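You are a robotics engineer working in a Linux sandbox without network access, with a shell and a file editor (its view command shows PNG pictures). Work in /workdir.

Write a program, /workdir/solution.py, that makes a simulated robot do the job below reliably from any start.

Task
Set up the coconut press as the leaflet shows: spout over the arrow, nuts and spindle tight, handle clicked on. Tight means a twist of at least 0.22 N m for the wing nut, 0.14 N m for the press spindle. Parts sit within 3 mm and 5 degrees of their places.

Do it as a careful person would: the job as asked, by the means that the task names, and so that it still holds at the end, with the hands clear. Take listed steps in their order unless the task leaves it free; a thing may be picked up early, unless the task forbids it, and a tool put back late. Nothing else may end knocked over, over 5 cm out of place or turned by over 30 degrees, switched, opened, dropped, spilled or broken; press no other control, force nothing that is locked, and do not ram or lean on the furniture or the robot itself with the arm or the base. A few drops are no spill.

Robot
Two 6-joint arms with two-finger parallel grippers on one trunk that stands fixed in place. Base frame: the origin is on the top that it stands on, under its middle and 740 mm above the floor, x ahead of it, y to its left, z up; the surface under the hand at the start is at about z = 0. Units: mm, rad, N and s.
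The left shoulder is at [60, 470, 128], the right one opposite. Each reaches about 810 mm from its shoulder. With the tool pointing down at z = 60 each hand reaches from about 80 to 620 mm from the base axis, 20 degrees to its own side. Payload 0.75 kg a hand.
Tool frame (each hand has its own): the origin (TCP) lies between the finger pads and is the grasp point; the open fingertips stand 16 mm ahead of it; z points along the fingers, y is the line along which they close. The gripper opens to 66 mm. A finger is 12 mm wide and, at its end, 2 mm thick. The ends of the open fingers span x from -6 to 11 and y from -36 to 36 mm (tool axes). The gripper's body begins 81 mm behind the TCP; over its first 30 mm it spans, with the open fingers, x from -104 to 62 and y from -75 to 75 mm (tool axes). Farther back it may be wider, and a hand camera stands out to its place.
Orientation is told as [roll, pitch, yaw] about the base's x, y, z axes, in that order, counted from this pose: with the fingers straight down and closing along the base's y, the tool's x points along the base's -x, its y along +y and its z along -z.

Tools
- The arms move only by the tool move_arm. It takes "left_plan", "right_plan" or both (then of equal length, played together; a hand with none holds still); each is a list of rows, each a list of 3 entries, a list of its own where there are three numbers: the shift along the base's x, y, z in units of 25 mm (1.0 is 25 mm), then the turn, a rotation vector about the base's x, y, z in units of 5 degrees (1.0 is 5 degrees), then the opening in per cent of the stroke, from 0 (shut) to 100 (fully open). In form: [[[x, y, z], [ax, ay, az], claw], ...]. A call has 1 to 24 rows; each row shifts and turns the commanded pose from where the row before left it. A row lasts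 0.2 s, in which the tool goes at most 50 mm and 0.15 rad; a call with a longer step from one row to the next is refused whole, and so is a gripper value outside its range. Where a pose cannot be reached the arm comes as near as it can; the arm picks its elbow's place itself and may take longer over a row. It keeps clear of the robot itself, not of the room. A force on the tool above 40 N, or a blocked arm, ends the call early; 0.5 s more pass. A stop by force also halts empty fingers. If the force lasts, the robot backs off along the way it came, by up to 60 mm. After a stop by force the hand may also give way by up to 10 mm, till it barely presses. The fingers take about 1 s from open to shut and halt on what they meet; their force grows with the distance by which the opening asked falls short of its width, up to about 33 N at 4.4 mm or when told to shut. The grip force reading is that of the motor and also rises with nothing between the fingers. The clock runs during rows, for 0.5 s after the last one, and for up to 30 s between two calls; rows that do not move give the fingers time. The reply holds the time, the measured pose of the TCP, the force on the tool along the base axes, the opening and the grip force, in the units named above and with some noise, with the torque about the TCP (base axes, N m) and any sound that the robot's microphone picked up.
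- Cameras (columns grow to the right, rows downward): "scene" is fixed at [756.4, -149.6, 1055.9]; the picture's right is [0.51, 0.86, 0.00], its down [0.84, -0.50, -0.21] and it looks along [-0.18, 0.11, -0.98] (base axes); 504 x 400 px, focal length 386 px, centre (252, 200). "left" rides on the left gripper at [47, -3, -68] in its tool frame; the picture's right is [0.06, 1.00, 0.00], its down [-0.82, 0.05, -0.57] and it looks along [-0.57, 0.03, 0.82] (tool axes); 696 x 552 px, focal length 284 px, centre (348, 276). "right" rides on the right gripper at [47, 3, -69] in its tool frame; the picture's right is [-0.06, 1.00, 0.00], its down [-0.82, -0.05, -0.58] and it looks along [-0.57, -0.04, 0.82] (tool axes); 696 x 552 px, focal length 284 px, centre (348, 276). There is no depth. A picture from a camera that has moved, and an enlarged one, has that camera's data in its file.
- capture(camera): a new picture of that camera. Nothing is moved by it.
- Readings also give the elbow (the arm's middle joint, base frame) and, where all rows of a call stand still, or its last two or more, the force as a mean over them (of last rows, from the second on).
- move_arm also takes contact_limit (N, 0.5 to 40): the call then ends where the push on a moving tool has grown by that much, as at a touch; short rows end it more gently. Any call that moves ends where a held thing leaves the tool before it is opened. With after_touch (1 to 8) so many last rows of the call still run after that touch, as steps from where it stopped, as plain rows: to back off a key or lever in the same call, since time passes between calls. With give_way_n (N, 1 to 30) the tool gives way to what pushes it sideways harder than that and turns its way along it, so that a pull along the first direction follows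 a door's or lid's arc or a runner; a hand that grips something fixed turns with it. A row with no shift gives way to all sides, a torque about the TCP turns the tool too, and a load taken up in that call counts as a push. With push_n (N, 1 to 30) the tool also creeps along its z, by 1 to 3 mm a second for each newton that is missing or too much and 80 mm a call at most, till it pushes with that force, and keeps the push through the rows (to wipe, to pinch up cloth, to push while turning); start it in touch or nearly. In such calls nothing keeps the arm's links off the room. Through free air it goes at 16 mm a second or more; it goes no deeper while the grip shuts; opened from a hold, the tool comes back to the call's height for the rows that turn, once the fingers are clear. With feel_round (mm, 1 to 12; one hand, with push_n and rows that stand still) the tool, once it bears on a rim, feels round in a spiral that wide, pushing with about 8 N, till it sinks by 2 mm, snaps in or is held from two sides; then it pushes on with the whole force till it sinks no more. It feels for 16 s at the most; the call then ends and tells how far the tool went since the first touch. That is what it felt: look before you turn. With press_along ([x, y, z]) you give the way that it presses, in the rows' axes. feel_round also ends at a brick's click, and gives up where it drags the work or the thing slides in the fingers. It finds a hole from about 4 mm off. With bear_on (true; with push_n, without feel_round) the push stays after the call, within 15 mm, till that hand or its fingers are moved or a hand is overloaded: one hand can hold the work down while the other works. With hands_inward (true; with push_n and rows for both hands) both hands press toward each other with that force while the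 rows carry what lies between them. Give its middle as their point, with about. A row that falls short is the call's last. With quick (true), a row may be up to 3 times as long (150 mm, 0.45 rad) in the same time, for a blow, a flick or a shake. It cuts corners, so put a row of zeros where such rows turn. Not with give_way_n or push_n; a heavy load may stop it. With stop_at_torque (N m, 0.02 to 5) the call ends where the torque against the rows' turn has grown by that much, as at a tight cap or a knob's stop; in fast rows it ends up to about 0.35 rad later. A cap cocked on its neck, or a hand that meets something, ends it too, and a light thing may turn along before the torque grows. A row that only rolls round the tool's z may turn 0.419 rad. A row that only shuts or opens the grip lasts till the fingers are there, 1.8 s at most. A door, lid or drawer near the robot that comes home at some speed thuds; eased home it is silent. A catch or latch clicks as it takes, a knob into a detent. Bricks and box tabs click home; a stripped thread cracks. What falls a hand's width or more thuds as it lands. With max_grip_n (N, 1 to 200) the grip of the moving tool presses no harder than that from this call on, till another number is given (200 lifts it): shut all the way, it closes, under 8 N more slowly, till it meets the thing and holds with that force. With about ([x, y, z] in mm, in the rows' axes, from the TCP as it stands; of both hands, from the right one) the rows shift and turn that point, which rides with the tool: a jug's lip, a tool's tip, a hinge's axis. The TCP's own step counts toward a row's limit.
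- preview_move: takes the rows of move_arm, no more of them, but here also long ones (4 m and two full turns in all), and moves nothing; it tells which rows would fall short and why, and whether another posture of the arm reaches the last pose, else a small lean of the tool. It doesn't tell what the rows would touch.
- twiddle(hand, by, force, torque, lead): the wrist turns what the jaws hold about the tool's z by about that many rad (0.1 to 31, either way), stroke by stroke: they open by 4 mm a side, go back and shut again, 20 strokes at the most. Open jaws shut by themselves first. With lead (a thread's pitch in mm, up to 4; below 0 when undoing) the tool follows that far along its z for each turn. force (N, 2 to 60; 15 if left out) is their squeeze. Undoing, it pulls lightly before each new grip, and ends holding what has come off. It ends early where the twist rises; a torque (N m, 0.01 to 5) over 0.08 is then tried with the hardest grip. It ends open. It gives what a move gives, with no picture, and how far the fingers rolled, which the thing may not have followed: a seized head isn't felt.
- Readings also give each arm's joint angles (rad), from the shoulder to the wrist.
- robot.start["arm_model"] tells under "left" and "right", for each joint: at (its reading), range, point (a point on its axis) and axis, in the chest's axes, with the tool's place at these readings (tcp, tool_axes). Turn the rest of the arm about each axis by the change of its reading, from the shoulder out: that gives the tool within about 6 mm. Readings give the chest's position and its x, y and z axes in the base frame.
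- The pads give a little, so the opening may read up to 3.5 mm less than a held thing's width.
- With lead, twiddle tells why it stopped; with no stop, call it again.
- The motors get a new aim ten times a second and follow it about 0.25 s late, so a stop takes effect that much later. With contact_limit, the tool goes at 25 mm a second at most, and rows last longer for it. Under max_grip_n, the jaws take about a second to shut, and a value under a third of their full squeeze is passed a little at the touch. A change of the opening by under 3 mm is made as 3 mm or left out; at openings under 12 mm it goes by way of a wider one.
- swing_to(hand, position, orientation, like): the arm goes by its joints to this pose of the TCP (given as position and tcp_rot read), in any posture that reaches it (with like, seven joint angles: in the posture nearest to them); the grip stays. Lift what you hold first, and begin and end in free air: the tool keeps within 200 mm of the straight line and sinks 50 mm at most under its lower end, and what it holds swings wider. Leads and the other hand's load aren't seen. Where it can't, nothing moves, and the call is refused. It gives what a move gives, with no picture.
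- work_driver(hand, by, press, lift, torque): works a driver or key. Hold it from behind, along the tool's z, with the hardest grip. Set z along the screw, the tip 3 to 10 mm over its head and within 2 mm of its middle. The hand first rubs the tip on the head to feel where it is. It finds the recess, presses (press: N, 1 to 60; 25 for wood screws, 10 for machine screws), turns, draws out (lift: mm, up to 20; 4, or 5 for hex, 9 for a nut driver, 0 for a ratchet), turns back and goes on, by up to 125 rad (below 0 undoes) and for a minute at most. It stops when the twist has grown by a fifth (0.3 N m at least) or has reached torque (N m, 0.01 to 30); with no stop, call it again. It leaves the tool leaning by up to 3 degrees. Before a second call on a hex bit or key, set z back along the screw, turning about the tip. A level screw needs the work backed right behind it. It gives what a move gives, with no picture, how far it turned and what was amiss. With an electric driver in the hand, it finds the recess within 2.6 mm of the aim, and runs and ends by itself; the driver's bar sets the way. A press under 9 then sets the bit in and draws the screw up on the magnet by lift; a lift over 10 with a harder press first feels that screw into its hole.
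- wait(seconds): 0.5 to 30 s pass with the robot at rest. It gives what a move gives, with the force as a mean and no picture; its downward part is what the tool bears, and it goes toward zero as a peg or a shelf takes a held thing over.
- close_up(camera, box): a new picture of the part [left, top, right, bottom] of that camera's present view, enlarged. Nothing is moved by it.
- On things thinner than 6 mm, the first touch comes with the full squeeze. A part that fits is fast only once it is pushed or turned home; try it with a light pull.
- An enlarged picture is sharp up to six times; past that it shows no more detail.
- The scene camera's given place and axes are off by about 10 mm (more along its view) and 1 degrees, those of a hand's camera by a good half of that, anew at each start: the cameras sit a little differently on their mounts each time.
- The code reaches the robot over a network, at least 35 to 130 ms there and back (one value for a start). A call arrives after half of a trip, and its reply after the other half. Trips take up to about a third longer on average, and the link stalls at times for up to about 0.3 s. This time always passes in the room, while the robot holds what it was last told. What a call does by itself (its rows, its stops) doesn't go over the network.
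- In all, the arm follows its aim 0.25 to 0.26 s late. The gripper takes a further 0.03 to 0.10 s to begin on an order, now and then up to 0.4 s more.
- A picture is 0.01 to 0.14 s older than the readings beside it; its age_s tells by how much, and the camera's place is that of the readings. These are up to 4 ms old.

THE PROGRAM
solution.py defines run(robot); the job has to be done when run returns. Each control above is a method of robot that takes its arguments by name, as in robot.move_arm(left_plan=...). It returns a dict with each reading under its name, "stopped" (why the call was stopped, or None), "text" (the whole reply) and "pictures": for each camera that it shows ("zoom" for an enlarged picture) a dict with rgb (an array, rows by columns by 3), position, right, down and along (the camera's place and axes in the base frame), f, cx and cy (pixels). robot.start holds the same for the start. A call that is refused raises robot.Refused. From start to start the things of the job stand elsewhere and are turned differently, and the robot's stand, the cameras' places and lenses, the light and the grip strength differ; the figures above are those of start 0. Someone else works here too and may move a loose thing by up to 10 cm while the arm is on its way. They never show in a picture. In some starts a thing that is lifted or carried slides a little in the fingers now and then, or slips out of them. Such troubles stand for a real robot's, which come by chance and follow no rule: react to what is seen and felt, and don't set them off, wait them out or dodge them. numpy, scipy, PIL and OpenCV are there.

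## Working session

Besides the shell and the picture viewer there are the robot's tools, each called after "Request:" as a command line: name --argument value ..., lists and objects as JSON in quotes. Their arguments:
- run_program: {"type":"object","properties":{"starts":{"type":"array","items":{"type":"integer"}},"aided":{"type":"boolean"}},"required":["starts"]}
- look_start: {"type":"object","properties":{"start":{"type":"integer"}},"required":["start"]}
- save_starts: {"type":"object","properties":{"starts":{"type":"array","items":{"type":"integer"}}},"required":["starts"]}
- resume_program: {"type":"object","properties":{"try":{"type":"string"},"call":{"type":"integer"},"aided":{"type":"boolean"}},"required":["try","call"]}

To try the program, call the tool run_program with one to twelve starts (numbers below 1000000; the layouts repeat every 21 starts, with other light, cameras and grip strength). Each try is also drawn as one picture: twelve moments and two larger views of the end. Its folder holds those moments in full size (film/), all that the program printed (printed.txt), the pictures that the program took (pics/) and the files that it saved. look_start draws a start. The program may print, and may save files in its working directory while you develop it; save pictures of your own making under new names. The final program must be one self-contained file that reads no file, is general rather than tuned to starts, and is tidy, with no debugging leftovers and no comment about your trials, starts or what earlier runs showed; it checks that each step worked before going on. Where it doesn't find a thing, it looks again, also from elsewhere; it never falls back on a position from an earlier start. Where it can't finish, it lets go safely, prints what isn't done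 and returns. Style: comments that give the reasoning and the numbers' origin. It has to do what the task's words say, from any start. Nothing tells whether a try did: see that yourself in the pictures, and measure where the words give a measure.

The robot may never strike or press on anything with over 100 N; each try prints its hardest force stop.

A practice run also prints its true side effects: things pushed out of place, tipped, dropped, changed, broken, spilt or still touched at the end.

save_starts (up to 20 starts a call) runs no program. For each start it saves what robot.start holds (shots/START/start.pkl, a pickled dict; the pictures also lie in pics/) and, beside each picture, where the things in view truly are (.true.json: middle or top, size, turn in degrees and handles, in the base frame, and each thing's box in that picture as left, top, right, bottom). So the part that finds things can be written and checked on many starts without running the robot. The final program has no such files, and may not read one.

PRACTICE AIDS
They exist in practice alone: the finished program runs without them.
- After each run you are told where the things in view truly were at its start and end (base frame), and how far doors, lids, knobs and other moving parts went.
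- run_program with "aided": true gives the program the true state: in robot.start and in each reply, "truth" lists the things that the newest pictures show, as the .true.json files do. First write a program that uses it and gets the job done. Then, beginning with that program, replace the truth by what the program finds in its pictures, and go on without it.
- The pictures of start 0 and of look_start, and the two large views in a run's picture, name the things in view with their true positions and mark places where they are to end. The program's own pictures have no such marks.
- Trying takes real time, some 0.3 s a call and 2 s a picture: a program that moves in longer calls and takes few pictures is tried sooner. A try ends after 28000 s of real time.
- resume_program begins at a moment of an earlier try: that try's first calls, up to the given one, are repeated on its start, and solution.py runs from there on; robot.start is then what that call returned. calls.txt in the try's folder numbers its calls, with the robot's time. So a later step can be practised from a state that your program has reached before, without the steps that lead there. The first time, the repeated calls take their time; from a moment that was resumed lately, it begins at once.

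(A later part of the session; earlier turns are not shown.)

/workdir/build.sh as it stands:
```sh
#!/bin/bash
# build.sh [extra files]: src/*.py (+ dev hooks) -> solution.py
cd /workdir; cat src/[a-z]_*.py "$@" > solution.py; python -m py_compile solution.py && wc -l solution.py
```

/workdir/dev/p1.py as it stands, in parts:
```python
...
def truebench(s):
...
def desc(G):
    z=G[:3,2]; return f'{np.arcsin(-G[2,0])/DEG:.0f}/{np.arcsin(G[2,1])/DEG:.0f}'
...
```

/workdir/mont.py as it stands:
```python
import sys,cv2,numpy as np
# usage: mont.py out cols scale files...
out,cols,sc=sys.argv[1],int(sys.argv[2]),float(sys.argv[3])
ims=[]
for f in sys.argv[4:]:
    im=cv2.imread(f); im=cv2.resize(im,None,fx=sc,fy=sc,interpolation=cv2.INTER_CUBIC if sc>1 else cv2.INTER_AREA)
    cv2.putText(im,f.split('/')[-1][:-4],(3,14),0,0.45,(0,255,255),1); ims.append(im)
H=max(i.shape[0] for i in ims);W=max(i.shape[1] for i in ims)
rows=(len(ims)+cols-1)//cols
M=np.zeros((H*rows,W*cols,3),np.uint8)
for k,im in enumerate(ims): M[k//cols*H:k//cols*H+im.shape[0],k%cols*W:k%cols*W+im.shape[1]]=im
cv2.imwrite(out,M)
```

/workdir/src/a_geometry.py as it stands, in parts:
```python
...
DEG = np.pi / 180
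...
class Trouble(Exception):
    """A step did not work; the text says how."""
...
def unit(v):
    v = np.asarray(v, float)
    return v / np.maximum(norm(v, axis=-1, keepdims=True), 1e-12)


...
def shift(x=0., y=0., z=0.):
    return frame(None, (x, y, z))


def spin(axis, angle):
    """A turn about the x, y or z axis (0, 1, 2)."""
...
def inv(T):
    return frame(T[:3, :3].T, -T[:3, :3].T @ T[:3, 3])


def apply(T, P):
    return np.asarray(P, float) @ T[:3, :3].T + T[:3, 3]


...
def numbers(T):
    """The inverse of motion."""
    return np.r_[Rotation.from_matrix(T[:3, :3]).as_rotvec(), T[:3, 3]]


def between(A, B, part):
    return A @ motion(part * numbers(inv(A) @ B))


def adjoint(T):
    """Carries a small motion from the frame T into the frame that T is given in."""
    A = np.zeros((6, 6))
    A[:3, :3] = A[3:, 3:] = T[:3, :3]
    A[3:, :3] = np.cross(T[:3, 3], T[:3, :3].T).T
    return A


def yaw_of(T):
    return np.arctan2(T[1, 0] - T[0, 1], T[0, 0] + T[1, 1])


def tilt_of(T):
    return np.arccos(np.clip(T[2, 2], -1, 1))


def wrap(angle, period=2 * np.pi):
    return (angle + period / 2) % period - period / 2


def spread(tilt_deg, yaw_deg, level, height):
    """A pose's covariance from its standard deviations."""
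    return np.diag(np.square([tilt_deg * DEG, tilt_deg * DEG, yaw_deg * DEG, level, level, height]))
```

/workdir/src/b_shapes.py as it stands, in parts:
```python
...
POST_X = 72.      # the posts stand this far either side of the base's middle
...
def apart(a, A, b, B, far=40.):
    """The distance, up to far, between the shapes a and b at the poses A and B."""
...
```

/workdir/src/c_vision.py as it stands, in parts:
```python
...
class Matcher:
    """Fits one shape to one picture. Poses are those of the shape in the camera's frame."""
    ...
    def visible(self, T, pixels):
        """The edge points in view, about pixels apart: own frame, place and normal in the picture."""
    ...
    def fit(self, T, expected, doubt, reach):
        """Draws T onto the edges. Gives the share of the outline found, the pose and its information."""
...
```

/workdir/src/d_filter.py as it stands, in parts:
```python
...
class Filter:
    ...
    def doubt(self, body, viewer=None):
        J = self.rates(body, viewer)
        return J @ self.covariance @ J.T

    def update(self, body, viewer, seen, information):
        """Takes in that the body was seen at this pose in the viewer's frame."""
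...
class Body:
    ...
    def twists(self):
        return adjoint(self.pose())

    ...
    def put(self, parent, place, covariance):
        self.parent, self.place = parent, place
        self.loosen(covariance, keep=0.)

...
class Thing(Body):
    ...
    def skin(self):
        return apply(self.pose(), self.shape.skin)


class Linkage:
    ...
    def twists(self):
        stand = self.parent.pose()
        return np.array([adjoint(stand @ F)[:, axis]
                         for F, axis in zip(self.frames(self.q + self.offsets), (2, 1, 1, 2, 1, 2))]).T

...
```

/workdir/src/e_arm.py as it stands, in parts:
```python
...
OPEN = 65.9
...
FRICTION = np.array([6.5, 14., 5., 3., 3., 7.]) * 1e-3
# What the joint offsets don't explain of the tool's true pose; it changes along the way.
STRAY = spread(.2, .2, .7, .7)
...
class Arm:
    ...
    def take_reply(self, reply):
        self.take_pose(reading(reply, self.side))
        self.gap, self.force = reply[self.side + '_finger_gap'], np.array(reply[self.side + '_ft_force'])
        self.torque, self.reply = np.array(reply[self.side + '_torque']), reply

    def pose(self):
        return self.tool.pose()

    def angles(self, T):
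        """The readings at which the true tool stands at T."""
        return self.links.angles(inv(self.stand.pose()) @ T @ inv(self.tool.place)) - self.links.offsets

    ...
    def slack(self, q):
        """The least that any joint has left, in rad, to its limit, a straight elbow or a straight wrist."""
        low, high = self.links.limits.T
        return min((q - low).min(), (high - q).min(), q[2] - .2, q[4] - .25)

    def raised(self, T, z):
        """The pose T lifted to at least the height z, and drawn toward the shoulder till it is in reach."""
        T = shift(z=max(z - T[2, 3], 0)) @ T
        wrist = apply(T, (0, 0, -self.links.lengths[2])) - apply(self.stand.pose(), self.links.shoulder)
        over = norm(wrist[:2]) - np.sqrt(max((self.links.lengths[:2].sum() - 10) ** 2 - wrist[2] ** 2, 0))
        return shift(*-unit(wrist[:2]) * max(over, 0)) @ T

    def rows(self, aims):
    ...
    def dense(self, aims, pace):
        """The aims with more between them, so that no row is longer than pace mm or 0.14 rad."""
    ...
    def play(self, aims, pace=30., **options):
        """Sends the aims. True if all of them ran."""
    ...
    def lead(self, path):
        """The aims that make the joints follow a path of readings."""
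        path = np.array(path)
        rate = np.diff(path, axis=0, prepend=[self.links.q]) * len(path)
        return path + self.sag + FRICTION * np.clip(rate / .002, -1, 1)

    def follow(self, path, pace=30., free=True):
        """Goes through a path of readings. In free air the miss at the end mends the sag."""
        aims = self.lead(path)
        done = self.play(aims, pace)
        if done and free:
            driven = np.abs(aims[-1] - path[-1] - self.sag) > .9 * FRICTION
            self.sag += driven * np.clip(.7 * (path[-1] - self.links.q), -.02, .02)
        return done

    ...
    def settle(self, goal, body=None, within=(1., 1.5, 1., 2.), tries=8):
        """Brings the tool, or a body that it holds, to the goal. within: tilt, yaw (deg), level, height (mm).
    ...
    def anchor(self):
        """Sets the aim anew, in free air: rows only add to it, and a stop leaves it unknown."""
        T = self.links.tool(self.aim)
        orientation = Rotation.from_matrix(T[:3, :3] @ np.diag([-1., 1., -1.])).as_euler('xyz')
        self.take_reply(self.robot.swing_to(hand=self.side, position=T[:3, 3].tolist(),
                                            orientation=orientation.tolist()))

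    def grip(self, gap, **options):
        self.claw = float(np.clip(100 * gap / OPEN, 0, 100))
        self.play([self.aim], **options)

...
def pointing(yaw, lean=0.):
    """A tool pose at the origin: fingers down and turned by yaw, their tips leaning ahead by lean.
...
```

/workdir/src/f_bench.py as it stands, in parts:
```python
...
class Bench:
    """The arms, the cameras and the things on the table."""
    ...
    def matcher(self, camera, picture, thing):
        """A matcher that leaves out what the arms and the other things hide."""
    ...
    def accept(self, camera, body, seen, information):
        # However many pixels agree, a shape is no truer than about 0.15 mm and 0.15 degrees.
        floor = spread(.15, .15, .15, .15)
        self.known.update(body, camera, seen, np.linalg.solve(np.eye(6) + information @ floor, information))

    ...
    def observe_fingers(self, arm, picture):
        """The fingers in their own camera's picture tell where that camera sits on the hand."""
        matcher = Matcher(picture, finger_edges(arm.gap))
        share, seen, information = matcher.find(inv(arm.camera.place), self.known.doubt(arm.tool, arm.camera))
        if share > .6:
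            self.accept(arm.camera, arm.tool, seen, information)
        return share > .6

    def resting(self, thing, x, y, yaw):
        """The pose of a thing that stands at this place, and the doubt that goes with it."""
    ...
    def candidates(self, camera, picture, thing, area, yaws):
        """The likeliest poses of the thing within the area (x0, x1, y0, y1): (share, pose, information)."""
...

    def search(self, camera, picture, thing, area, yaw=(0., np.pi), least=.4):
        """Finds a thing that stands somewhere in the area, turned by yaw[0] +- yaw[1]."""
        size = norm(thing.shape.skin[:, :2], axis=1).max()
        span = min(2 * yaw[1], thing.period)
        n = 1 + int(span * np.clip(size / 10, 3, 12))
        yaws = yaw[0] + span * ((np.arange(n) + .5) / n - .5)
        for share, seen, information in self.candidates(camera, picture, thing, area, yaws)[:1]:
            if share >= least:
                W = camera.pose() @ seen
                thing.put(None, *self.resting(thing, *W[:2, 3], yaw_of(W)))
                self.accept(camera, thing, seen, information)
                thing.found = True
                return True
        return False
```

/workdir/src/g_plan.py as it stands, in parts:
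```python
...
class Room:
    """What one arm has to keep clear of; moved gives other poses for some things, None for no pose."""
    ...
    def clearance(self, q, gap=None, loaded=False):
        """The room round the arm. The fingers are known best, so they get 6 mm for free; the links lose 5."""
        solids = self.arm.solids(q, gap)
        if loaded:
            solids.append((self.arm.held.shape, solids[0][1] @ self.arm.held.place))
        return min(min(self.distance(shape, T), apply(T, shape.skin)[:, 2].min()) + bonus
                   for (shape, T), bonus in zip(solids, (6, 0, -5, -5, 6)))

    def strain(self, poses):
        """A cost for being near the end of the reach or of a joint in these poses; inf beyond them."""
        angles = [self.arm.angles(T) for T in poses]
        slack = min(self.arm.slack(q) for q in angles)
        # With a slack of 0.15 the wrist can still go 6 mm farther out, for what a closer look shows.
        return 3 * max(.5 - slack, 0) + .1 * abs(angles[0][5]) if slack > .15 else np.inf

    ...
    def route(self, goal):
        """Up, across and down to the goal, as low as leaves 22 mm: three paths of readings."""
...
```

```bash
cd /workdir && python - <<'E'
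p='src/e_arm.py'; s=open(p).read()
s=s.replace('''# What the joint offsets don't''','''# The joints' stiffness in N mm per rad; from how far the tool gives under a known push.
STIFFNESS = np.array([45., 265., 227., 10., 37., 10.]) * 1e3
# What the joint offsets don't''')
s=s.replace('''    def follow(self, path, pace=30., free=True):''','''    def give(self, force):
        """How far the aims have to lie beyond the readings for the tool to press with this force."""
        return self.links.twists().T @ np.r_[np.cross(self.pose()[:3, 3], force), force] / STIFFNESS

    def follow(self, path, pace=30., free=True):''')
s=s.replace('''    def grip(self, gap, **options):''','''    def relax(self):
        """Takes the load off the tool, so that it doesn't spring when the fingers open."""
        self.play([self.links.q + self.sag])

    def grip(self, gap, **options):''')
open(p,'w').write(s)
E
cat > src/h_job.py <<'E'
# ---------------------------------------------------------------- the job

# Areas of the table as (x0, x1, y0, y1); the scene camera takes one enlarged picture of each.
RIGHT, MIDDLE, LEFT = (310, 730, -510, -80), (230, 720, -200, 220), (370, 730, 90, 500)


def corners(area):
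    return np.array([(x, y, z) for x in area[:2] for y in area[2:] for z in (0, 60)], float)


class Job(Bench):
    def travel(self, arm, goal):
        for leg in Room(self, arm).route(goal):
            if np.abs(leg[-1] - arm.links.q).max() > .01 and not arm.follow(leg, 25. if arm.held else 40.):
                raise Trouble(f"the {arm.side} arm was stopped: {arm.reply['stopped']}")

    def parking(self, arm):
        """In front of the shoulder, where the arm hides nothing from the scene camera."""
        return shift(300, 500 * np.sign(arm.links.shoulder[1]), 260) @ pointing(0)

    def park(self, arm):
        if norm((arm.pose() - self.parking(arm))[:3, 3]) > 40:
            self.travel(arm, self.parking(arm))

    def look(self, arm, *things, at=None, margin=12.):
        """One picture by the hand's camera, enlarged on the first thing. True if that one was seen."""
        picture = self.shoot(arm.camera, things[0].skin() if at is None else at, margin)
        return [self.observe(arm.camera, picture, thing) for thing in things][0]

    def survey(self):
        for arm in self.arms:
            arm.anchor()
            arm.follow([arm.angles(self.parking(arm))], 45.)
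        shots = {area: self.shoot(self.scene, corners(area)) for area in (RIGHT, MIDDLE, LEFT)}
        facing = (np.pi / 2, .4)
        for thing, shot, area in ((self.base, MIDDLE, (430, 640, -100, 180)), (self.rack, LEFT, (480, 620, 200, 410)),
                                  (self.board, RIGHT, (480, 620, -400, -190)),
                                  (self.leaflet, MIDDLE, (220, 360, -80, 130))):
            if not self.search(thing, [(self.scene, shots[shot], area)], facing):
                raise Trouble(f'the {thing.name} was not found')
        for thing in (self.pan, self.basket, self.plate):
            self.search(thing, [(self.scene, shots[RIGHT], RIGHT)])
        for thing in (self.beam, self.handle, self.spindle, *self.nuts):
            self.search(thing, [(self.scene, shots[LEFT], LEFT)], least=.3)
        self.search(self.bundle, [(self.scene, shots[area], area) for area in (RIGHT, MIDDLE)])

    def calibrate(self, arm):
        """Views of the base with the wrist turned three ways tell the joints' offsets apart."""
        middle = self.base.pose()[:2, 3]
        way = unit(middle - arm.links.shoulder[:2])
        heading = np.arctan2(way[1], way[0])
        for back, turn in ((110, 0.), (90, -50 * DEG), (90, 50 * DEG)):
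            x, y = middle - back * way - 70 * np.array([np.cos(heading + turn), np.sin(heading + turn)])
            self.travel(arm, arm.raised(shift(x, y) @ spin(2, heading) @ spin(1, -12 * DEG) @ pointing(turn), 230))
            picture = self.shoot(arm.camera)
            if not (self.observe_fingers(arm, picture) and self.observe(arm.camera, picture, self.base)):
                raise Trouble(f'the {arm.side} camera does not show the base')
        self.park(arm)

    def workplace(self):
        """Where both hands reach down onto the press: as near to the leaflet as it goes, midway between them."""
        leaflet, others = self.leaflet.pose(), (self.rack, self.board)
        places = []
        for y in range(-40, 60, 5):
            along = (y - leaflet[1, 3]) / leaflet[1, 0]
            T = leaflet @ shift(along, -80)
            T = shift(*T[:2, 3]) @ spin(2, yaw_of(T))
            room = min(apart(self.base.shape, T, thing.shape, thing.pose()) for thing in others)
            places.append((abs(y - 10) + 10 * max(10 - room, 0), T))
        return min(places, key=lambda place: place[0])[1]

    def post_grasp(self, arm, goal):
        """A grasp low on the arm's post, in the base's frame, that works from here to the goal."""
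        x = POST_X * np.sign(self.base.pose()[1, 0] * arm.links.shoulder[1])
        here, there = Room(self, arm), Room(self, arm, {self.base: goal})
        grasps = [((z - 45) / 30 + abs(lean - 45) / 40, shift(x, 0, z) @ pointing(yaw * DEG, lean * DEG) @ shift(-2))
                  for z in (45, 55, 65, 75, 85) for lean in (20, 30, 40, 50, 60) for yaw in range(0, 360, 15)]
        choices = [(cost + there.strain([goal @ G]), [self.base.pose() @ G @ shift(z=z) for z in (0, -30, -60)], G)
                   for cost, G in grasps]
        choices = [c for c in choices if c[0] < np.inf and there.clearance(arm.angles(goal @ c[2]), 40) > 7]
        best = here.best(choices, 40)
        if not best:
            raise Trouble(f'the {arm.side} hand cannot get at its post')
        return best[1]

    def together(self, aims):
        """Plays one aim for each arm at the same time."""
        n = max(len(arm.dense([aim], 12.)) for arm, aim in zip(self.arms, aims))
        reply = self.robot.move_arm(**{arm.side + '_plan': arm.rows(np.linspace(arm.aim, aim, n + 1)[1:])
                                       for arm, aim in zip(self.arms, aims)})
        for arm in self.arms:
            arm.take_reply(reply)
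        if reply['stopped']:
            raise Trouble(f"the arms were stopped: {reply['stopped']}")

    def fetch_base(self):
        """Slides the base into reach, each hand pulling at one post."""
        goal, base = self.workplace(), self.base
        grasps = [self.post_grasp(arm, goal) for arm in self.arms]
        for arm, G in zip(self.arms, grasps):
            arm.grip(40)
            self.travel(arm, base.pose() @ G @ shift(z=-60))
            if not self.look(arm, base):
                raise Trouble('the base is not where it was')
            arm.line(base.pose() @ G)
            arm.settle(base.pose() @ G, within=(2., 2., 1.5, 3.))
        for arm in self.arms:
            arm.grip(0)
            if abs(arm.gap - 14) > 3:
                raise Trouble(f'the {arm.side} hand missed its post')
        start = base.pose()
        grasps = [inv(start) @ arm.pose() for arm in self.arms]
        n = 1 + int(norm((goal - start)[:3, 3]) / 15)
        pulls = [5 * unit((goal - start)[:3, 3]) for _ in self.arms]  # it slides at about 15 N in all
        for k in range(1, n + 4):
            wanted = [between(start, goal, min(k / n, 1)) @ G for G in grasps]
            self.together([arm.lead([arm.angles(T)])[0] + arm.give(pull)
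                           for arm, T, pull in zip(self.arms, wanted, pulls)])
            behind = [(T - arm.pose())[:3, 3] * (1, 1, 0) for arm, T in zip(self.arms, wanted)]
            if k >= n and max(norm(behind, axis=1)) < 4:
                break
            for pull, way in zip(pulls, behind):
                pull += np.clip(.15 * way, -2, 2)
        self.together([arm.links.q + arm.sag for arm in self.arms])
        left, right = (apply(arm.pose() @ inv(G), (G[0, 3], 0, 0)) for arm, G in zip(self.arms, grasps))
        across = (left - right) * np.sign(grasps[0][0, 3])
        base.put(None, shift(*(left + right)[:2] / 2) @ spin(2, np.arctan2(across[1], across[0])),
                 spread(.05, 3., 5., .1))
        for arm in self.arms:
            arm.grip(40)
            arm.line(arm.pose() @ shift(z=-60))
            if not self.look(arm, base):
                raise Trouble('the base is not where it was pulled to')
        for arm in self.arms:
            self.park(arm)


E
python - <<'E'
p='/workdir/src/f_bench.py'; s=open(p).read()
a=s.index('    def search(')
s=s[:a]+'''    def search(self, thing, views, yaw=(0., np.pi), least=.4):
        """Finds a thing that is turned by yaw[0] +- yaw[1] in one of the views (camera, picture, area)."""
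        size = norm(thing.shape.skin[:, :2], axis=1).max()
        span = min(2 * yaw[1], thing.period)
        n = 1 + int(span * np.clip(size / 10, 3, 12))
        yaws = yaw[0] + span * ((np.arange(n) + .5) / n - .5)
        thing.found = False
        found = [(*f, camera) for camera, picture, area in views
                 for f in self.candidates(camera, picture, thing, area, yaws) if f[0] >= least]
        if found:
            _, seen, information, camera = max(found, key=lambda f: f[0])
            W = camera.pose() @ seen
            thing.put(None, *self.resting(thing, *W[:2, 3], yaw_of(W)))
            self.accept(camera, thing, seen, information)
            thing.found = True
        return thing.found


'''
open(p,'w').write(s)
E
cat > dev/hook.py <<'E'

# ======== development hooks
import pickle, os, time, base64, zlib, traceback
np.set_printoptions(precision=1,suppress=True,linewidth=200)
NAMES=dict(base='coconut press base',leaflet='coconut press leaflet',board='press parts board',rack='press parts rack',pan='drip pan',basket='pierced basket',plate='pressing plate',bundle='grated coconut bundle',beam='cross beam',handle='red press handle',spindle='press spindle'); NAMES['wing nut']='wing nut'
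OFF=dict(pan=(0,-14.5,13),leaflet=(0,96.5,133),base=(0,0,80),board=(0,0,5),rack=(0,0,14.5),basket=(0,0,35),plate=(0,0,18),bundle=(0,0,27.5),beam=(0,0,12),handle=(0,0,8),spindle=(0,0,44)); OFF['wing nut']=(0,0,11)
class Proxy:
    def __init__(s,r,n=0): s.r=r; s.n=n; s.start=r.start; s.Refused=r.Refused; s.truth=r.start.get('truth'); s.trace=open('trace.txt','w')
    def __getattr__(s,name):
        def call(**kw):
            o=getattr(s.r,name)(**kw); s.n+=1
            if o.get('truth'): s.truth=o['truth']
            if o.get('stopped'): print(f'   [{s.n}] STOPPED',o['stopped'])
            t=o.get('text','')
            for line in t.split('\n'):
                if 'sound' in line.lower() or 'heard' in line.lower() or 'microphone' in line.lower(): print(f'   [{s.n}]',line[:160])
            if name=='move_arm':
                for h in('left','right'):
                    if h+'_plan' in kw: s.trace.write(f"{s.n} {h} rows {len(kw[h+'_plan'])} p {np.array(o[h+'_position'])} f {np.array(o[h+'_ft_force'])} tq {o[h+'_torque']} gap {o[h+'_finger_gap']} {o[h+'_finger_force']}\n")
                s.trace.flush()
            return o
        return call
def terr(job,thing):
    l=[t for t in job.robot.truth or [] if t['name']==NAMES[thing.name]]
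    if not l: return ''
    c=apply(thing.pose(),OFF[thing.name]); t=min(l,key=lambda t:norm(c-t['centre']))
    return f" err {c-t['centre']} yaw {wrap(yaw_of(thing.pose())-t['yaw']*DEG,thing.period)/DEG if thing.period else 0:.1f} tilt {tilt_of(thing.pose())/DEG:.1f}/{t['tilt']}"
def dump(job,name):
    M=job.known.members; ix=lambda m:None if m is None else [k for k,x in enumerate(M) if x is m][0]
    D=dict(n=job.robot.n,start=job.start0,cov=job.known.covariance,members=[dict(parent=ix(m.parent),**{k:v for k,v in vars(m).items() if k not in('known','parent','shape','wide','slot')}) for m in M],
           arms=[dict(held=ix(a.held),**{k:v for k,v in vars(a).items() if k in('claw','sag','aim','gap','force','torque')}) for a in job.arms],extra={k:v for k,v in vars(job).items() if isinstance(v,(int,float,str,np.ndarray))})
    pickle.dump(D,open(f'ck_{name}.pkl','wb')); print(f'== {name} done at call {job.robot.n}, real {time.time()-T0:.0f}s',flush=True)
def load(robot,D):
    class R: start=D['start']
    job=Job(R); job.start0=D['start']; job.robot=Proxy(robot,D['n']); M=job.known.members; job.known.covariance=D['cov']
    for m,d in zip(M,D['members']):
        vars(m).update(d); m.parent=None if d['parent'] is None else M[d['parent']]
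    for a,d in zip(job.arms,D['arms']):
        vars(a).update(d); a.held=None if d['held'] is None else M[d['held']]; a.robot=job.robot
    vars(job).update(D['extra']); return job
_shoot=Bench.shoot
def shoot(self,camera,*a,**k):
    p=_shoot(self,camera,*a,**k); p.n=self.robot.n; p.im=p.rgb[:,:,::-1].copy()
    if KEEP:
        M=self.known.members
        pickle.dump(dict(rgb=cv2.imencode('.png',p.rgb)[1],f=p.f,centre=p.centre,read=p.read,cam=camera.name,campose=camera.pose(),things=[(t.name,t.found,t.pose(),self.known.doubt(t,camera)) for t in self.things],arms=[(x.pose(),x.gap,x.links.q) for x in self.arms],truth=self.robot.truth),open(f'p{p.n:04d}.pkl','wb'))
    return p
Bench.shoot=shoot
def _dots(im,uv,col):
    for u in uv: cv2.circle(im,(int(round(u[0]*16)),int(round(u[1]*16))),14,col,-1,cv2.LINE_AA,4)
_find=Matcher.find
def find(self,*a,**k):
    global LAST; LAST=_find(self,*a,**k); return LAST
Matcher.find=find
_observe=Bench.observe
def observe(self,camera,picture,thing,*a,**k):
    ex=inv(camera.pose())@thing.pose(); m=self.matcher(camera,picture,thing)
    ok=_observe(self,camera,picture,thing,*a,**k); x=numbers(inv(ex)@LAST[1]); uv=m.visible(LAST[1],7)[1]
    print(f'   [{picture.n}] {camera.name} sees {thing.name} {LAST[0]:.2f} n{len(uv)} {"" if ok else "NO "}moved {x[:3]/DEG} {x[3:]}'+terr(self,thing))
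    _dots(picture.im,uv,(0,255,0) if ok else (0,0,255)); cv2.imwrite(f'o{picture.n:04d}.jpg',picture.im); return ok
Bench.observe=observe
_search=Bench.search
def search(self,thing,*a,**k):
    ok=_search(self,thing,*a,**k)
    if not ok or VERBOSE: print('   search',thing.name,ok,thing.pose()[:3,3],terr(self,thing) if ok else '')
    return ok
Bench.search=search
KEEP=True; VERBOSE=False; CK=None; T0=time.time()
def run(robot):
    if CK: job=load(robot,pickle.loads(zlib.decompress(base64.b64decode(CK))))
    else:
        job=Job(Proxy(robot)); job.start0={k:v for k,v in robot.start.items() if k!='truth'}
        job.start0['pictures']={c:{**p,'rgb':np.zeros_like(p['rgb'])} for c,p in robot.start['pictures'].items()}
    try: script(job)
    except Exception: traceback.print_exc(file=__import__('sys').stdout)
E
cat > mk.sh <<'E'
#!/bin/bash
# mk.sh script.py [checkpoint.pkl]: development build
cd /workdir; rm -f tmp/ck.py; touch tmp/ck.py
if [ -n "$2" ]; then python - "$2" <<'P' 
import sys,base64,zlib,pickle
b=open(sys.argv[1],'rb').read(); open('/workdir/tmp/ck.py','w').write('CK=%r\n'%base64.b64encode(zlib.compress(b)).decode()); print('resume at call',pickle.loads(b)['n'])
P
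fi
./build.sh dev/hook.py tmp/ck.py "$1"
E
chmod +x mk.sh
cat > dev/r1.py <<'E'
def script(job):
    job.survey(); dump(job,'survey')
    for arm in job.arms: job.calibrate(arm)
    dump(job,'cal')
    _t=job.together
    def together(aims):
        _t(aims); print('  ',*[f'{a.pose()[:3,3]} f{a.force}' for a in job.arms])
    job.together=together
    print(job.workplace()[:3,3]); job.fetch_base(); dump(job,'base')
E
cd dev; cat > p2.py <<'E'
from p1 import *
for s in range(20):
    b=truebench(s); b.__class__=Job; t0=time.time(); g=b.workplace(); out=f'{s} {g[:2,3]}'
    for a in b.arms:
        try: G=b.post_grasp(a,g); z=(b.base.pose()@G)[:3,2]; out+=f' | z{G[2,3]:.0f} lean {desc(G)} az {np.arctan2(z[1],z[0])/DEG:.0f}'
        except Trouble as e: out+=' | '+str(e)
    print(out,round(time.time()-t0))
E
python p2.py
```

```text
0 [361.8   8.6] | z57 lean 50/0 az -90 | z47 lean 50/0 az 90 3
1 [353.4   7.2] | z57 lean 50/0 az -92 | z47 lean 50/0 az 88 2
2 [348.7  11.4] | z56 lean 40/0 az -1 | z47 lean 50/0 az 89 3
3 [387.   -7.8] | z57 lean 50/0 az -95 | z47 lean 50/0 az 100 3
4 [359.3   0.3] | z57 lean 50/0 az -93 | z47 lean 60/0 az 87 3
5 [362.6  10.8] | z57 lean 50/0 az -85 | z66 lean 40/0 az 20 3
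6 [368.3   8.6] | z57 lean 50/0 az -93 | z47 lean 50/0 az 87 3
7 [361.6  18.4] | z56 lean 40/0 az 14 | z47 lean 50/0 az 89 3
8 [345.4   5.8] | z57 lean 50/0 az -105 | z66 lean 40/0 az 15 2
9 [363.8  11.4] | z57 lean 50/0 az -107 | z47 lean 50/0 az 88 3
10 [379.   18.4] | z57 lean 50/0 az -106 | z47 lean 60/0 az 89 2
11 [368.4   8.6] | z57 lean 50/0 az -103 | z47 lean 60/0 az 92 2
12 [352.    4.4] | z57 lean 50/0 az -98 | z66 lean 40/0 az 22 2
13 [361.1  15.6] | z57 lean 50/0 az -102 | z47 lean 50/0 az 93 2
14 [368.6  18.4] | z56 lean 40/0 az 12 | z47 lean 50/0 az 87 2
15 [384.5  10. ] | z57 lean 50/0 az -99 | z47 lean 50/0 az 96 2
16 [370.8   7.2] | z57 lean 50/0 az -90 | z47 lean 60/0 az 90 3
17 [379.7  11.4] | z57 lean 50/0 az -100 | z47 lean 50/0 az 95 3
18 [361.7  10.8] | z57 lean 50/0 az -95 | z66 lean 40/0 az 10 3
19 [364.1  17. ] | z57 lean 50/0 az -99 | z47 lean 50/0 az 96 2
```

```bash
cd /workdir
./mk.sh dev/r1.py
```

```text
1351 solution.py
```

Request:
run_program --starts '[0]' --aided true

```text
start 0: the program ran to its end; ended at 141 s after 71 calls; force stops 0; side effects: none; picture: runs/014_start0/film.png
truly, at the start (base frame, mm): coconut press base middle [500.0, 50.0, 80.0], turned 90.0 degrees; drip pan middle [614.0, -185.0, 23.0], turned 90.0 degrees; pierced basket middle [363.0, -310.0, 40.0], turned 53.0 degrees; grated coconut bundle middle [635.0, -81.0, 28.0], turned 158.0 degrees; pressing plate middle [571.0, -330.0, 28.0], turned -142.0 degrees; cross beam middle [639.0, 299.0, 41.0], turned 84.0 degrees; wing nut middle [553.0, 243.0, 40.0], turned 84.0 degrees; wing nut middle [561.0, 318.0, 40.0], turned 84.0 degrees; press spindle middle [489.0, 396.0, 49.0], turned 84.0 degrees; red press handle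 middle [457.0, 289.0, 37.0], turned 84.0 degrees; coconut press leaflet middle [186.0, 49.0, 133.0], turned 89.0 degrees; press parts rack middle [542.0, 330.0, 15.0], turned 84.0 degrees; press parts board middle [544.0, -240.0, 5.0], turned 90.0 degrees
truly, at the end (base frame, mm): coconut press base middle [357.0, 18.0, 80.0], turned 88.0 degrees; drip pan middle [614.0, -185.0, 23.0], turned 90.0 degrees; pierced basket middle [363.0, -310.0, 40.0], turned 53.0 degrees; grated coconut bundle middle [635.0, -81.0, 28.0], turned 158.0 degrees; pressing plate middle [571.0, -330.0, 28.0], turned -142.0 degrees; cross beam middle [639.0, 299.0, 41.0], turned 84.0 degrees; wing nut middle [553.0, 243.0, 40.0], turned 84.0 degrees; wing nut middle [561.0, 318.0, 40.0], turned 84.0 degrees; press spindle middle [489.0, 396.0, 49.0], turned 84.0 degrees; red press handle middle [457.0, 289.0, 37.0], turned 84.0 degrees; press parts rack middle [542.0, 330.0, 15.0], turned 84.0 degrees; press parts board middle [544.0, -240.0, 5.0], turned 90.0 degrees
== survey done at call 7, real 31s
   [10] left sees base 0.70 n278 moved [0.5 5.3 5.1] [-11.7   2.4  16. ] err [ 4.1 -6.8 -0. ] yaw -0.8 tilt 0.0/0
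   [13] left sees base 0.66 n288 moved [-0.4 -0.2  0. ] [-0.5 -0.7 -2.4] err [ 3.3 -5.8 -0. ] yaw -1.0 tilt 0.0/0
   [16] left sees base 0.66 n251 moved [-0.4  0.2  0.2] [ 0.7 -2.4  0.2] err [ 3.5 -6.6 -0. ] yaw -0.8 tilt 0.0/0
   [21] right sees base 0.66 n266 moved [-3.2  2.4  4.1] [ 7.5 -1.1 -0.3] err [ 2.8 -3.8 -0. ] yaw -0.9 tilt 0.0/0
   [23] right sees base 0.71 n252 moved [ 0.2 -0.2 -0. ] [ 0.7  0.6 -1.1] err [ 2.4 -4.3 -0. ] yaw -0.9 tilt 0.0/0
   [26] right sees base 0.66 n294 moved [-0.4 -0.1 -0.1] [0.7 0.3 0.9] err [ 2.1 -4.3 -0. ] yaw -0.9 tilt 0.0/0
== cal done at call 28, real 100s
[360.9   7.1   0. ]
   [33] left sees base 0.44 n446 moved [-1.6 -0.3  1.4] [ 4.9 -5.2 -0. ] err [-0.1 -4.9 -0. ] yaw -0.4 tilt 0.0/0
   [41] right sees base 0.62 n407 moved [-0.2  0.   0. ] [-1.7 -0.   1.4] err [-0.5 -5.1 -0. ] yaw -0.4 tilt 0.0/0
   [486.  111.   57.3] f[12.6 -0.3 -3.2] [485.3 -27.7  46.1] f[12.1  4.1 -3.3]
   [472.1 106.8  57. ] f[13.1  0.5 -3.9] [470.4 -30.3  45.6] f[10.3  2.9 -2.6]
   [457.7 102.2  56.9] f[13.4 -0.3 -4.2] [455.6 -33.5  45.2] f[11.3  5.  -4.3]
   [442.8  97.3  56.8] f[13.1 -0.9 -0.9] [439.8 -36.5  44.9] f[11.   5.4 -4.4]
   [429.3  92.6  56.4] f[12.1 -2.6  0.7] [425.3 -39.1  44.6] f[ 8.9  7.1 -5.4]
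   [413.7  87.8  56.6] f[11.4 -4.5 -0.1] [408.8 -42.8  44.2] f[ 9.3  8.6 -0.2]
   [399.7  84.   56.6] f[12.7 -9.6 -1.1] [394.1 -45.8  43.6] f[ 8.3 11.4 -2.1]
   [386.6  79.7  56.4] f[ 11.5 -12.   -2.2] [380.1 -49.3  43.7] f[ 7.4 17.2 -3.4]
   [372.8  75.4  56.2] f[ 13.8 -14.5  -2.6] [367.2 -54.   43.7] f[ 5.7 17.5 -1.7]
   [358.   71.   56.4] f[ 11.9 -15.8  -2.9] [352.6 -59.1  44.1] f[ 5.2 18.6 -3. ]
   [357.   71.5  56.4] f[  8.4 -19.   -2.5] [352.2 -59.1  44.2] f[ 3.1 17.4 -3.2]
   [356.9  71.8  56.4] f[  8.5 -19.8  -1.7] [352.2 -59.2  44.2] f[ 0.4 17.1 -1.7]
   [356.9  71.8  56.5] f[  6.  -21.5  -1.6] [352.2 -59.3  44.1] f[-3.4 19.2 -1.9]
   [356.7  71.3  56.3] f[-0.2 -0.8  0.4] [352.5 -59.   44. ] f[-3.3 -7.6  1.5]
   [62] left sees base 0.68 n406 moved [-0.5  0.1  0.7] [10.9  0.3 -0.2] err [-0.6 -4.5 -0. ] yaw 0.2 tilt 0.0/0
   [65] right sees base 0.67 n408 moved [ 0.1  0.4 -0.2] [-1.1  1.5 -0.3] err [-1.1 -4.6  0. ] yaw 0.1 tilt 0.0/0
== base done at call 71, real 188s
```

```bash
cd /workdir/runs/014_start0 && ls | tr '\n' ' ' && python ../../mont.py ../../tmp/a.png 2 1 o0033.jpg o0041.jpg o0062.jpg o0065.jpg && sed -n 14,34p trace.txt
```

```text
calls.txt ck_base.pkl ck_cal.pkl ck_survey.pkl film film.png o0010.jpg o0013.jpg o0016.jpg o0021.jpg o0023.jpg o0026.jpg o0033.jpg o0041.jpg o0062.jpg o0065.jpg p0005.pkl p0006.pkl p0007.pkl p0010.pkl p0013.pkl p0016.pkl p0021.pkl p0023.pkl p0026.pkl p0033.pkl p0041.pkl p0062.pkl p0065.pkl pics printed.txt solution.py trace.txt 24 right rows 24 p [437.1 -67.3 230.4] f [2.2 4.3 1.2] tq [-0.08, 0.0, -0.06] gap 65.9 0.0
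25 right rows 9 p [457.7 -89.2 231.9] f [-2.  -2.5 -2.4] tq [0.01, -0.04, -0.05] gap 65.9 0.0
27 right rows 20 p [ 302.3 -502.9  267.8] f [1.8 0.2 1.9] tq [-0.01, 0.0, 0.06] gap 65.9 0.1
28 right rows 1 p [ 303.1 -501.7  259.6] f [0.3 0.1 1.4] tq [-0.03, 0.04, -0.02] gap 65.9 0.0
29 left rows 1 p [301.8 495.8 255.8] f [-0.8  0.5 -0.4] tq [-0.02, -0.05, 0.02] gap 40.2 0.1
30 left rows 24 p [493.9 207.9 129.2] f [-3.5  1.4 -0.1] tq [0.08, 0.07, -0.02] gap 40.2 0.0
31 left rows 4 p [506.9 160.5  95.4] f [-3.8  1.2  0.5] tq [0.04, 0.04, 0.0] gap 40.2 0.1
32 left rows 1 p [510.4 163.  103.6] f [-0.4 -0.1 -2.3] tq [0.03, -0.03, -0.01] gap 40.2 0.1
34 left rows 5 p [509.6 121.4  63.4] f [-3.4  1.4 -0.1] tq [-0.01, 0.04, -0.03] gap 40.2 0.0
35 left rows 1 p [513.6 121.2  67.1] f [ 2.2 -0.7 -1.8] tq [-0.02, 0.02, -0.04] gap 40.2 0.1
36 left rows 1 p [510.6 120.8  66.8] f [-0.5 -0.3 -0.7] tq [0.01, 0.01, 0.11] gap 40.2 0.1
37 right rows 1 p [ 303.8 -501.6  258.5] f [0.1 0.9 0.7] tq [-0.01, -0.05, 0.0] gap 40.2 0.1
38 right rows 24 p [490.5 -78.8  78.4] f [-3.9 -2.1  0.2] tq [-0.05, 0.02, -0.01] gap 40.2 0.1
39 right rows 1 p [488.8 -62.6  66.9] f [-3.8 -2.5  0.6] tq [-0.06, 0.06, -0.01] gap 40.2 0.0
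40 right rows 1 p [494.3 -64.1  73.3] f [ 0.6  0.2 -2. ] tq [-0.03, 0.05, -0.05] gap 40.2 0.0
42 right rows 6 p [489.3 -18.2  38.1] f [-4.5 -3.8  1.2] tq [0.05, -0.05, -0.01] gap 40.2 0.1
43 right rows 1 p [492.  -17.5  38.9] f [ 0.8 -0.3  0. ] tq [0.0, -0.04, 0.05] gap 40.2 0.0
44 left rows 1 p [509.8 120.4  66.9] f [-1.7  0.9  1. ] tq [0.05, 0.09, -0.07] gap 11.3 33.0
45 right rows 1 p [490.7 -16.2  39.3] f [ 0.2 -1.1  0.8] tq [-0.06, -0.02, 0.07] gap 14.4 33.3
46 left rows 5 p [497.3 116.6  66.2] f [12.6 -0.3 -3.2] tq [0.06, -0.12, -0.02] gap 11.3 32.8
46 right rows 5 p [477.8 -19.6  39.1] f [12.1  4.1 -3.3] tq [0.02, -0.07, -0.12] gap 14.8 33.3
```

View /workdir/tmp/a.png

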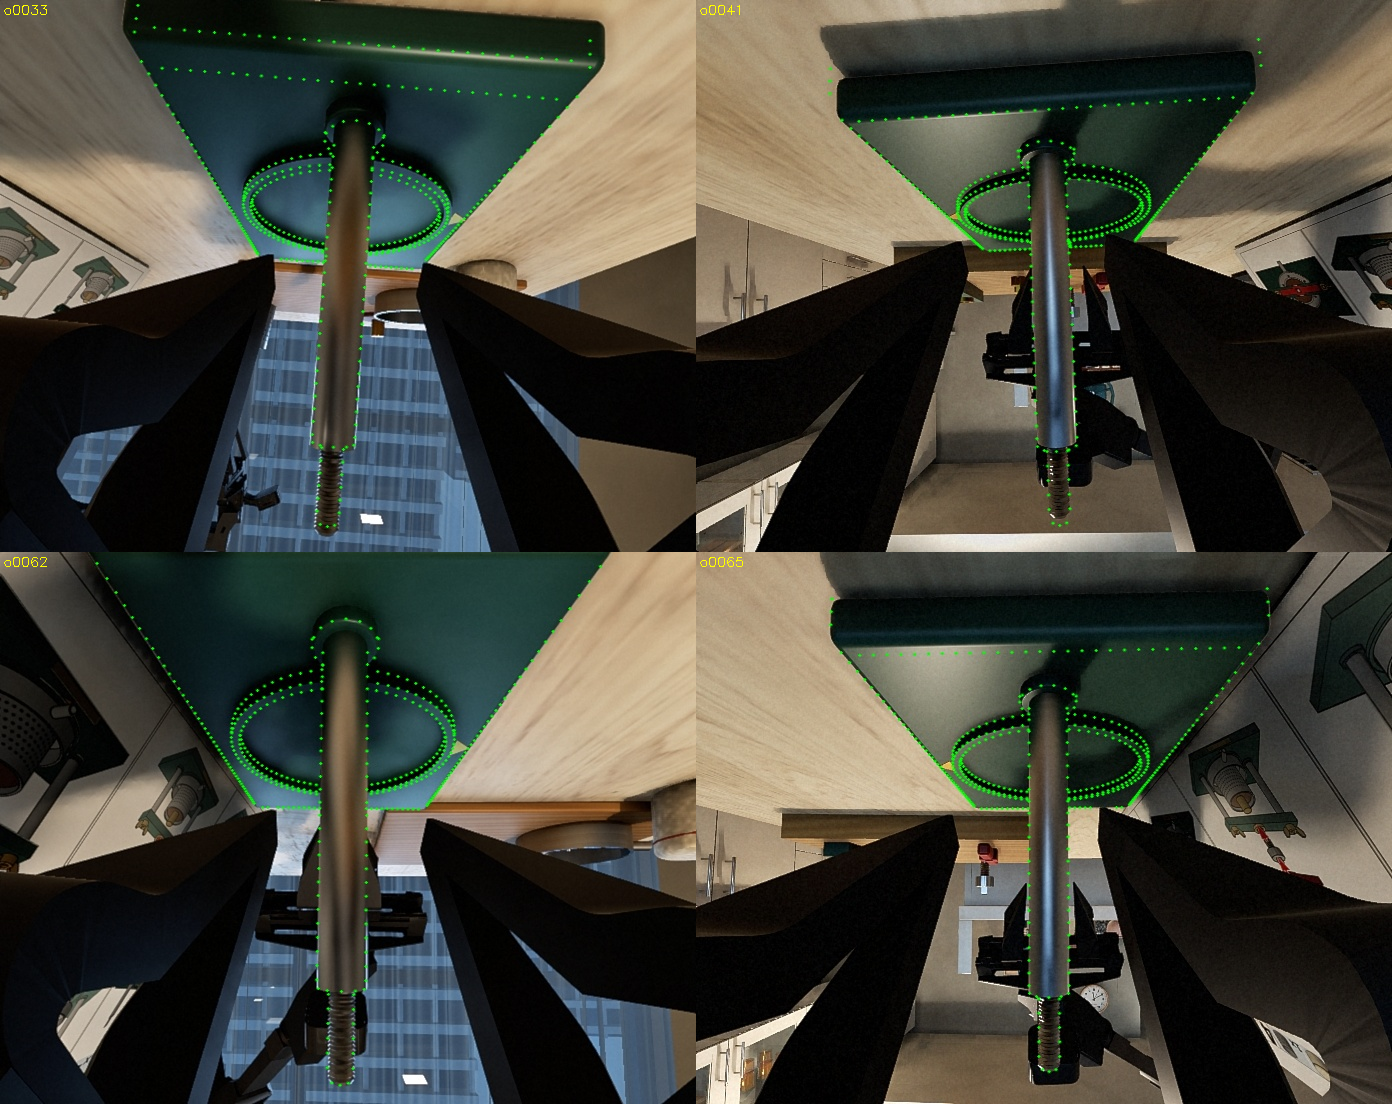

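View /workdir/runs/014_start0/film.png

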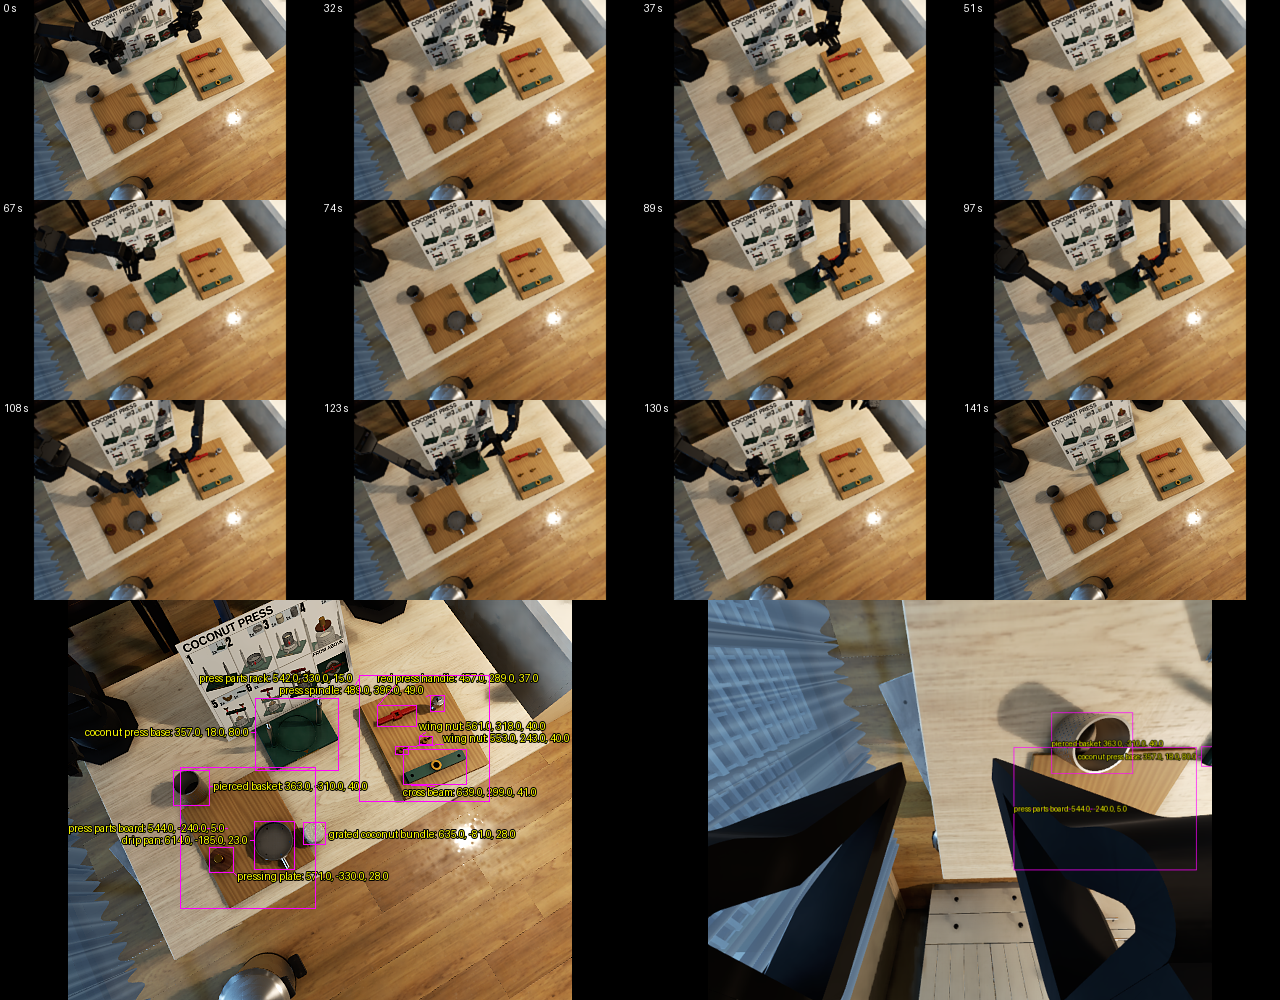

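```bash
cd /workdir && cat > dev/r2.py <<'E'
def script(job):
    if not CK:
        job.survey()
        for arm in job.arms: job.calibrate(arm)
    rng=np.random.default_rng(1); log=[]
    for arm in job.arms:
        room=Room(job,arm); n=0
        while n<28:
            target=job.base if n<20 else (job.rack if arm is job.left else job.board)
            c=apply(target.pose(),(0,0,50 if target is job.base else 20))
            R=spin(2,rng.uniform(-np.pi,np.pi))@spin(1,-rng.uniform(0,55)*DEG); R=R@spin(2,-yaw_of(R))@pointing(rng.uniform(-np.pi,np.pi))
            ray=unit([0,-.35,1])*rng.uniform(210,300)
            T=shift(*(c-apply(R@arm.camera.place,ray)))@R; q=arm.angles(T)
            if arm.slack(q)<.15 or room.clearance(q,OPEN)<25: continue
            arm.grip(OPEN) if arm.gap<60 else None
            try: job.travel(arm,T)
            except Trouble as e: print(e); continue
            pic=job.shoot(arm.camera); n+=1
            m=job.matcher(arm.camera,pic,target); ex=inv(arm.camera.pose())@target.pose()
            J=adjoint(inv(target.pose())@arm.pose()); sh,seen,inf=m.find(ex,job.known.doubt(target,arm.camera)+J@spread(1.5,1.5,4,4)@J.T)
            sh,seen,inf=m.fit(seen,seen,spread(3,3,10,10),5)
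            log.append(dict(side=arm.side,target=target.name,q=arm.links.q.copy(),aim=arm.aim.copy(),seen=seen,inf=inf,share=sh,n=pic.n,force=arm.force,torque=arm.torque))
            print(arm.side,n,round(sh,2),end='; ')
        job.park(arm)
    dump(job,'views'); pickle.dump(log,open('views.pkl','wb'))
E
sed -i 's/^KEEP=True/KEEP=True/' dev/hook.py; ./mk.sh dev/r2.py runs/014_start0/ck_base.pkl
```

```text
resume at call 71
1368 solution.py
```

Request:
resume_program --try "014_start0" --call 71 --aided true

```text
start 0: the program ran to its end; ended at 629 s after 208 calls; force stops 0; side effects: none; picture: runs/015_start0/film.png
truly, at the start (base frame, mm): coconut press base middle [500.0, 50.0, 80.0], turned 90.0 degrees; drip pan middle [614.0, -185.0, 23.0], turned 90.0 degrees; pierced basket middle [363.0, -310.0, 40.0], turned 53.0 degrees; grated coconut bundle middle [635.0, -81.0, 28.0], turned 158.0 degrees; pressing plate middle [571.0, -330.0, 28.0], turned -142.0 degrees; cross beam middle [639.0, 299.0, 41.0], turned 84.0 degrees; wing nut middle [553.0, 243.0, 40.0], turned 84.0 degrees; wing nut middle [561.0, 318.0, 40.0], turned 84.0 degrees; press spindle middle [489.0, 396.0, 49.0], turned 84.0 degrees; red press handle middle [457.0, 289.0, 37.0], turned 84.0 degrees; coconut press leaflet middle [186.0, 49.0, 133.0], turned 89.0 degrees; press parts rack middle [542.0, 330.0, 15.0], turned 84.0 degrees; press parts board middle [544.0, -240.0, 5.0], turned 90.0 degrees
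truly, at the end (base frame, mm): coconut press base middle [357.0, 18.0, 80.0], turned 88.0 degrees; drip pan middle [614.0, -185.0, 23.0], turned 90.0 degrees; pierced basket middle [363.0, -310.0, 40.0], turned 53.0 degrees; grated coconut bundle middle [635.0, -81.0, 28.0], turned 158.0 degrees; pressing plate middle [571.0, -330.0, 28.0], turned -142.0 degrees; cross beam middle [639.0, 299.0, 41.0], turned 84.0 degrees; wing nut middle [553.0, 243.0, 40.0], turned 84.0 degrees; wing nut middle [561.0, 318.0, 40.0], turned 84.0 degrees; press spindle middle [489.0, 396.0, 49.0], turned 84.0 degrees; red press handle middle [457.0, 289.0, 37.0], turned 84.0 degrees; press parts rack middle [542.0, 330.0, 15.0], turned 84.0 degrees; press parts board middle [544.0, -240.0, 5.0], turned 90.0 degrees
left 1 0.71; left 2 0.74; left 3 0.77; left 4 0.77; left 5 0.73; left 6 0.78; left 7 0.74; left 8 0.66; left 9 0.74; left 10 0.74; left 11 0.73; left 12 0.79; left 13 0.61; left 14 0.75; left 15 0.79; left 16 0.61; left 17 0.76; left 18 0.74; left 19 0.76; left 20 0.72; left 21 0.83; left 22 0.92; left 23 0.92; left 24 0.91; left 25 0.87; left 26 0.92; left 27 0.9; left 28 0.78; right 1 0.77; right 2 0.68; right 3 0.72; right 4 0.71; right 5 0.72; right 6 0.75; right 7 0.79; right 8 0.74; right 9 0.67; right 10 0.7; right 11 0.75; right 12 0.69; right 13 0.79; right 14 0.72; right 15 0.7; right 16 0.78; right 17 0.75; right 18 0.78; right 19 0.77; right 20 0.75; right 21 0.82; right 22 0.87; right 23 0.86; right 24 0.8; right 25 0.89; right 26 0.82; right 27 0.89; right 28 0.82; == views done at call 279, real 748s
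```

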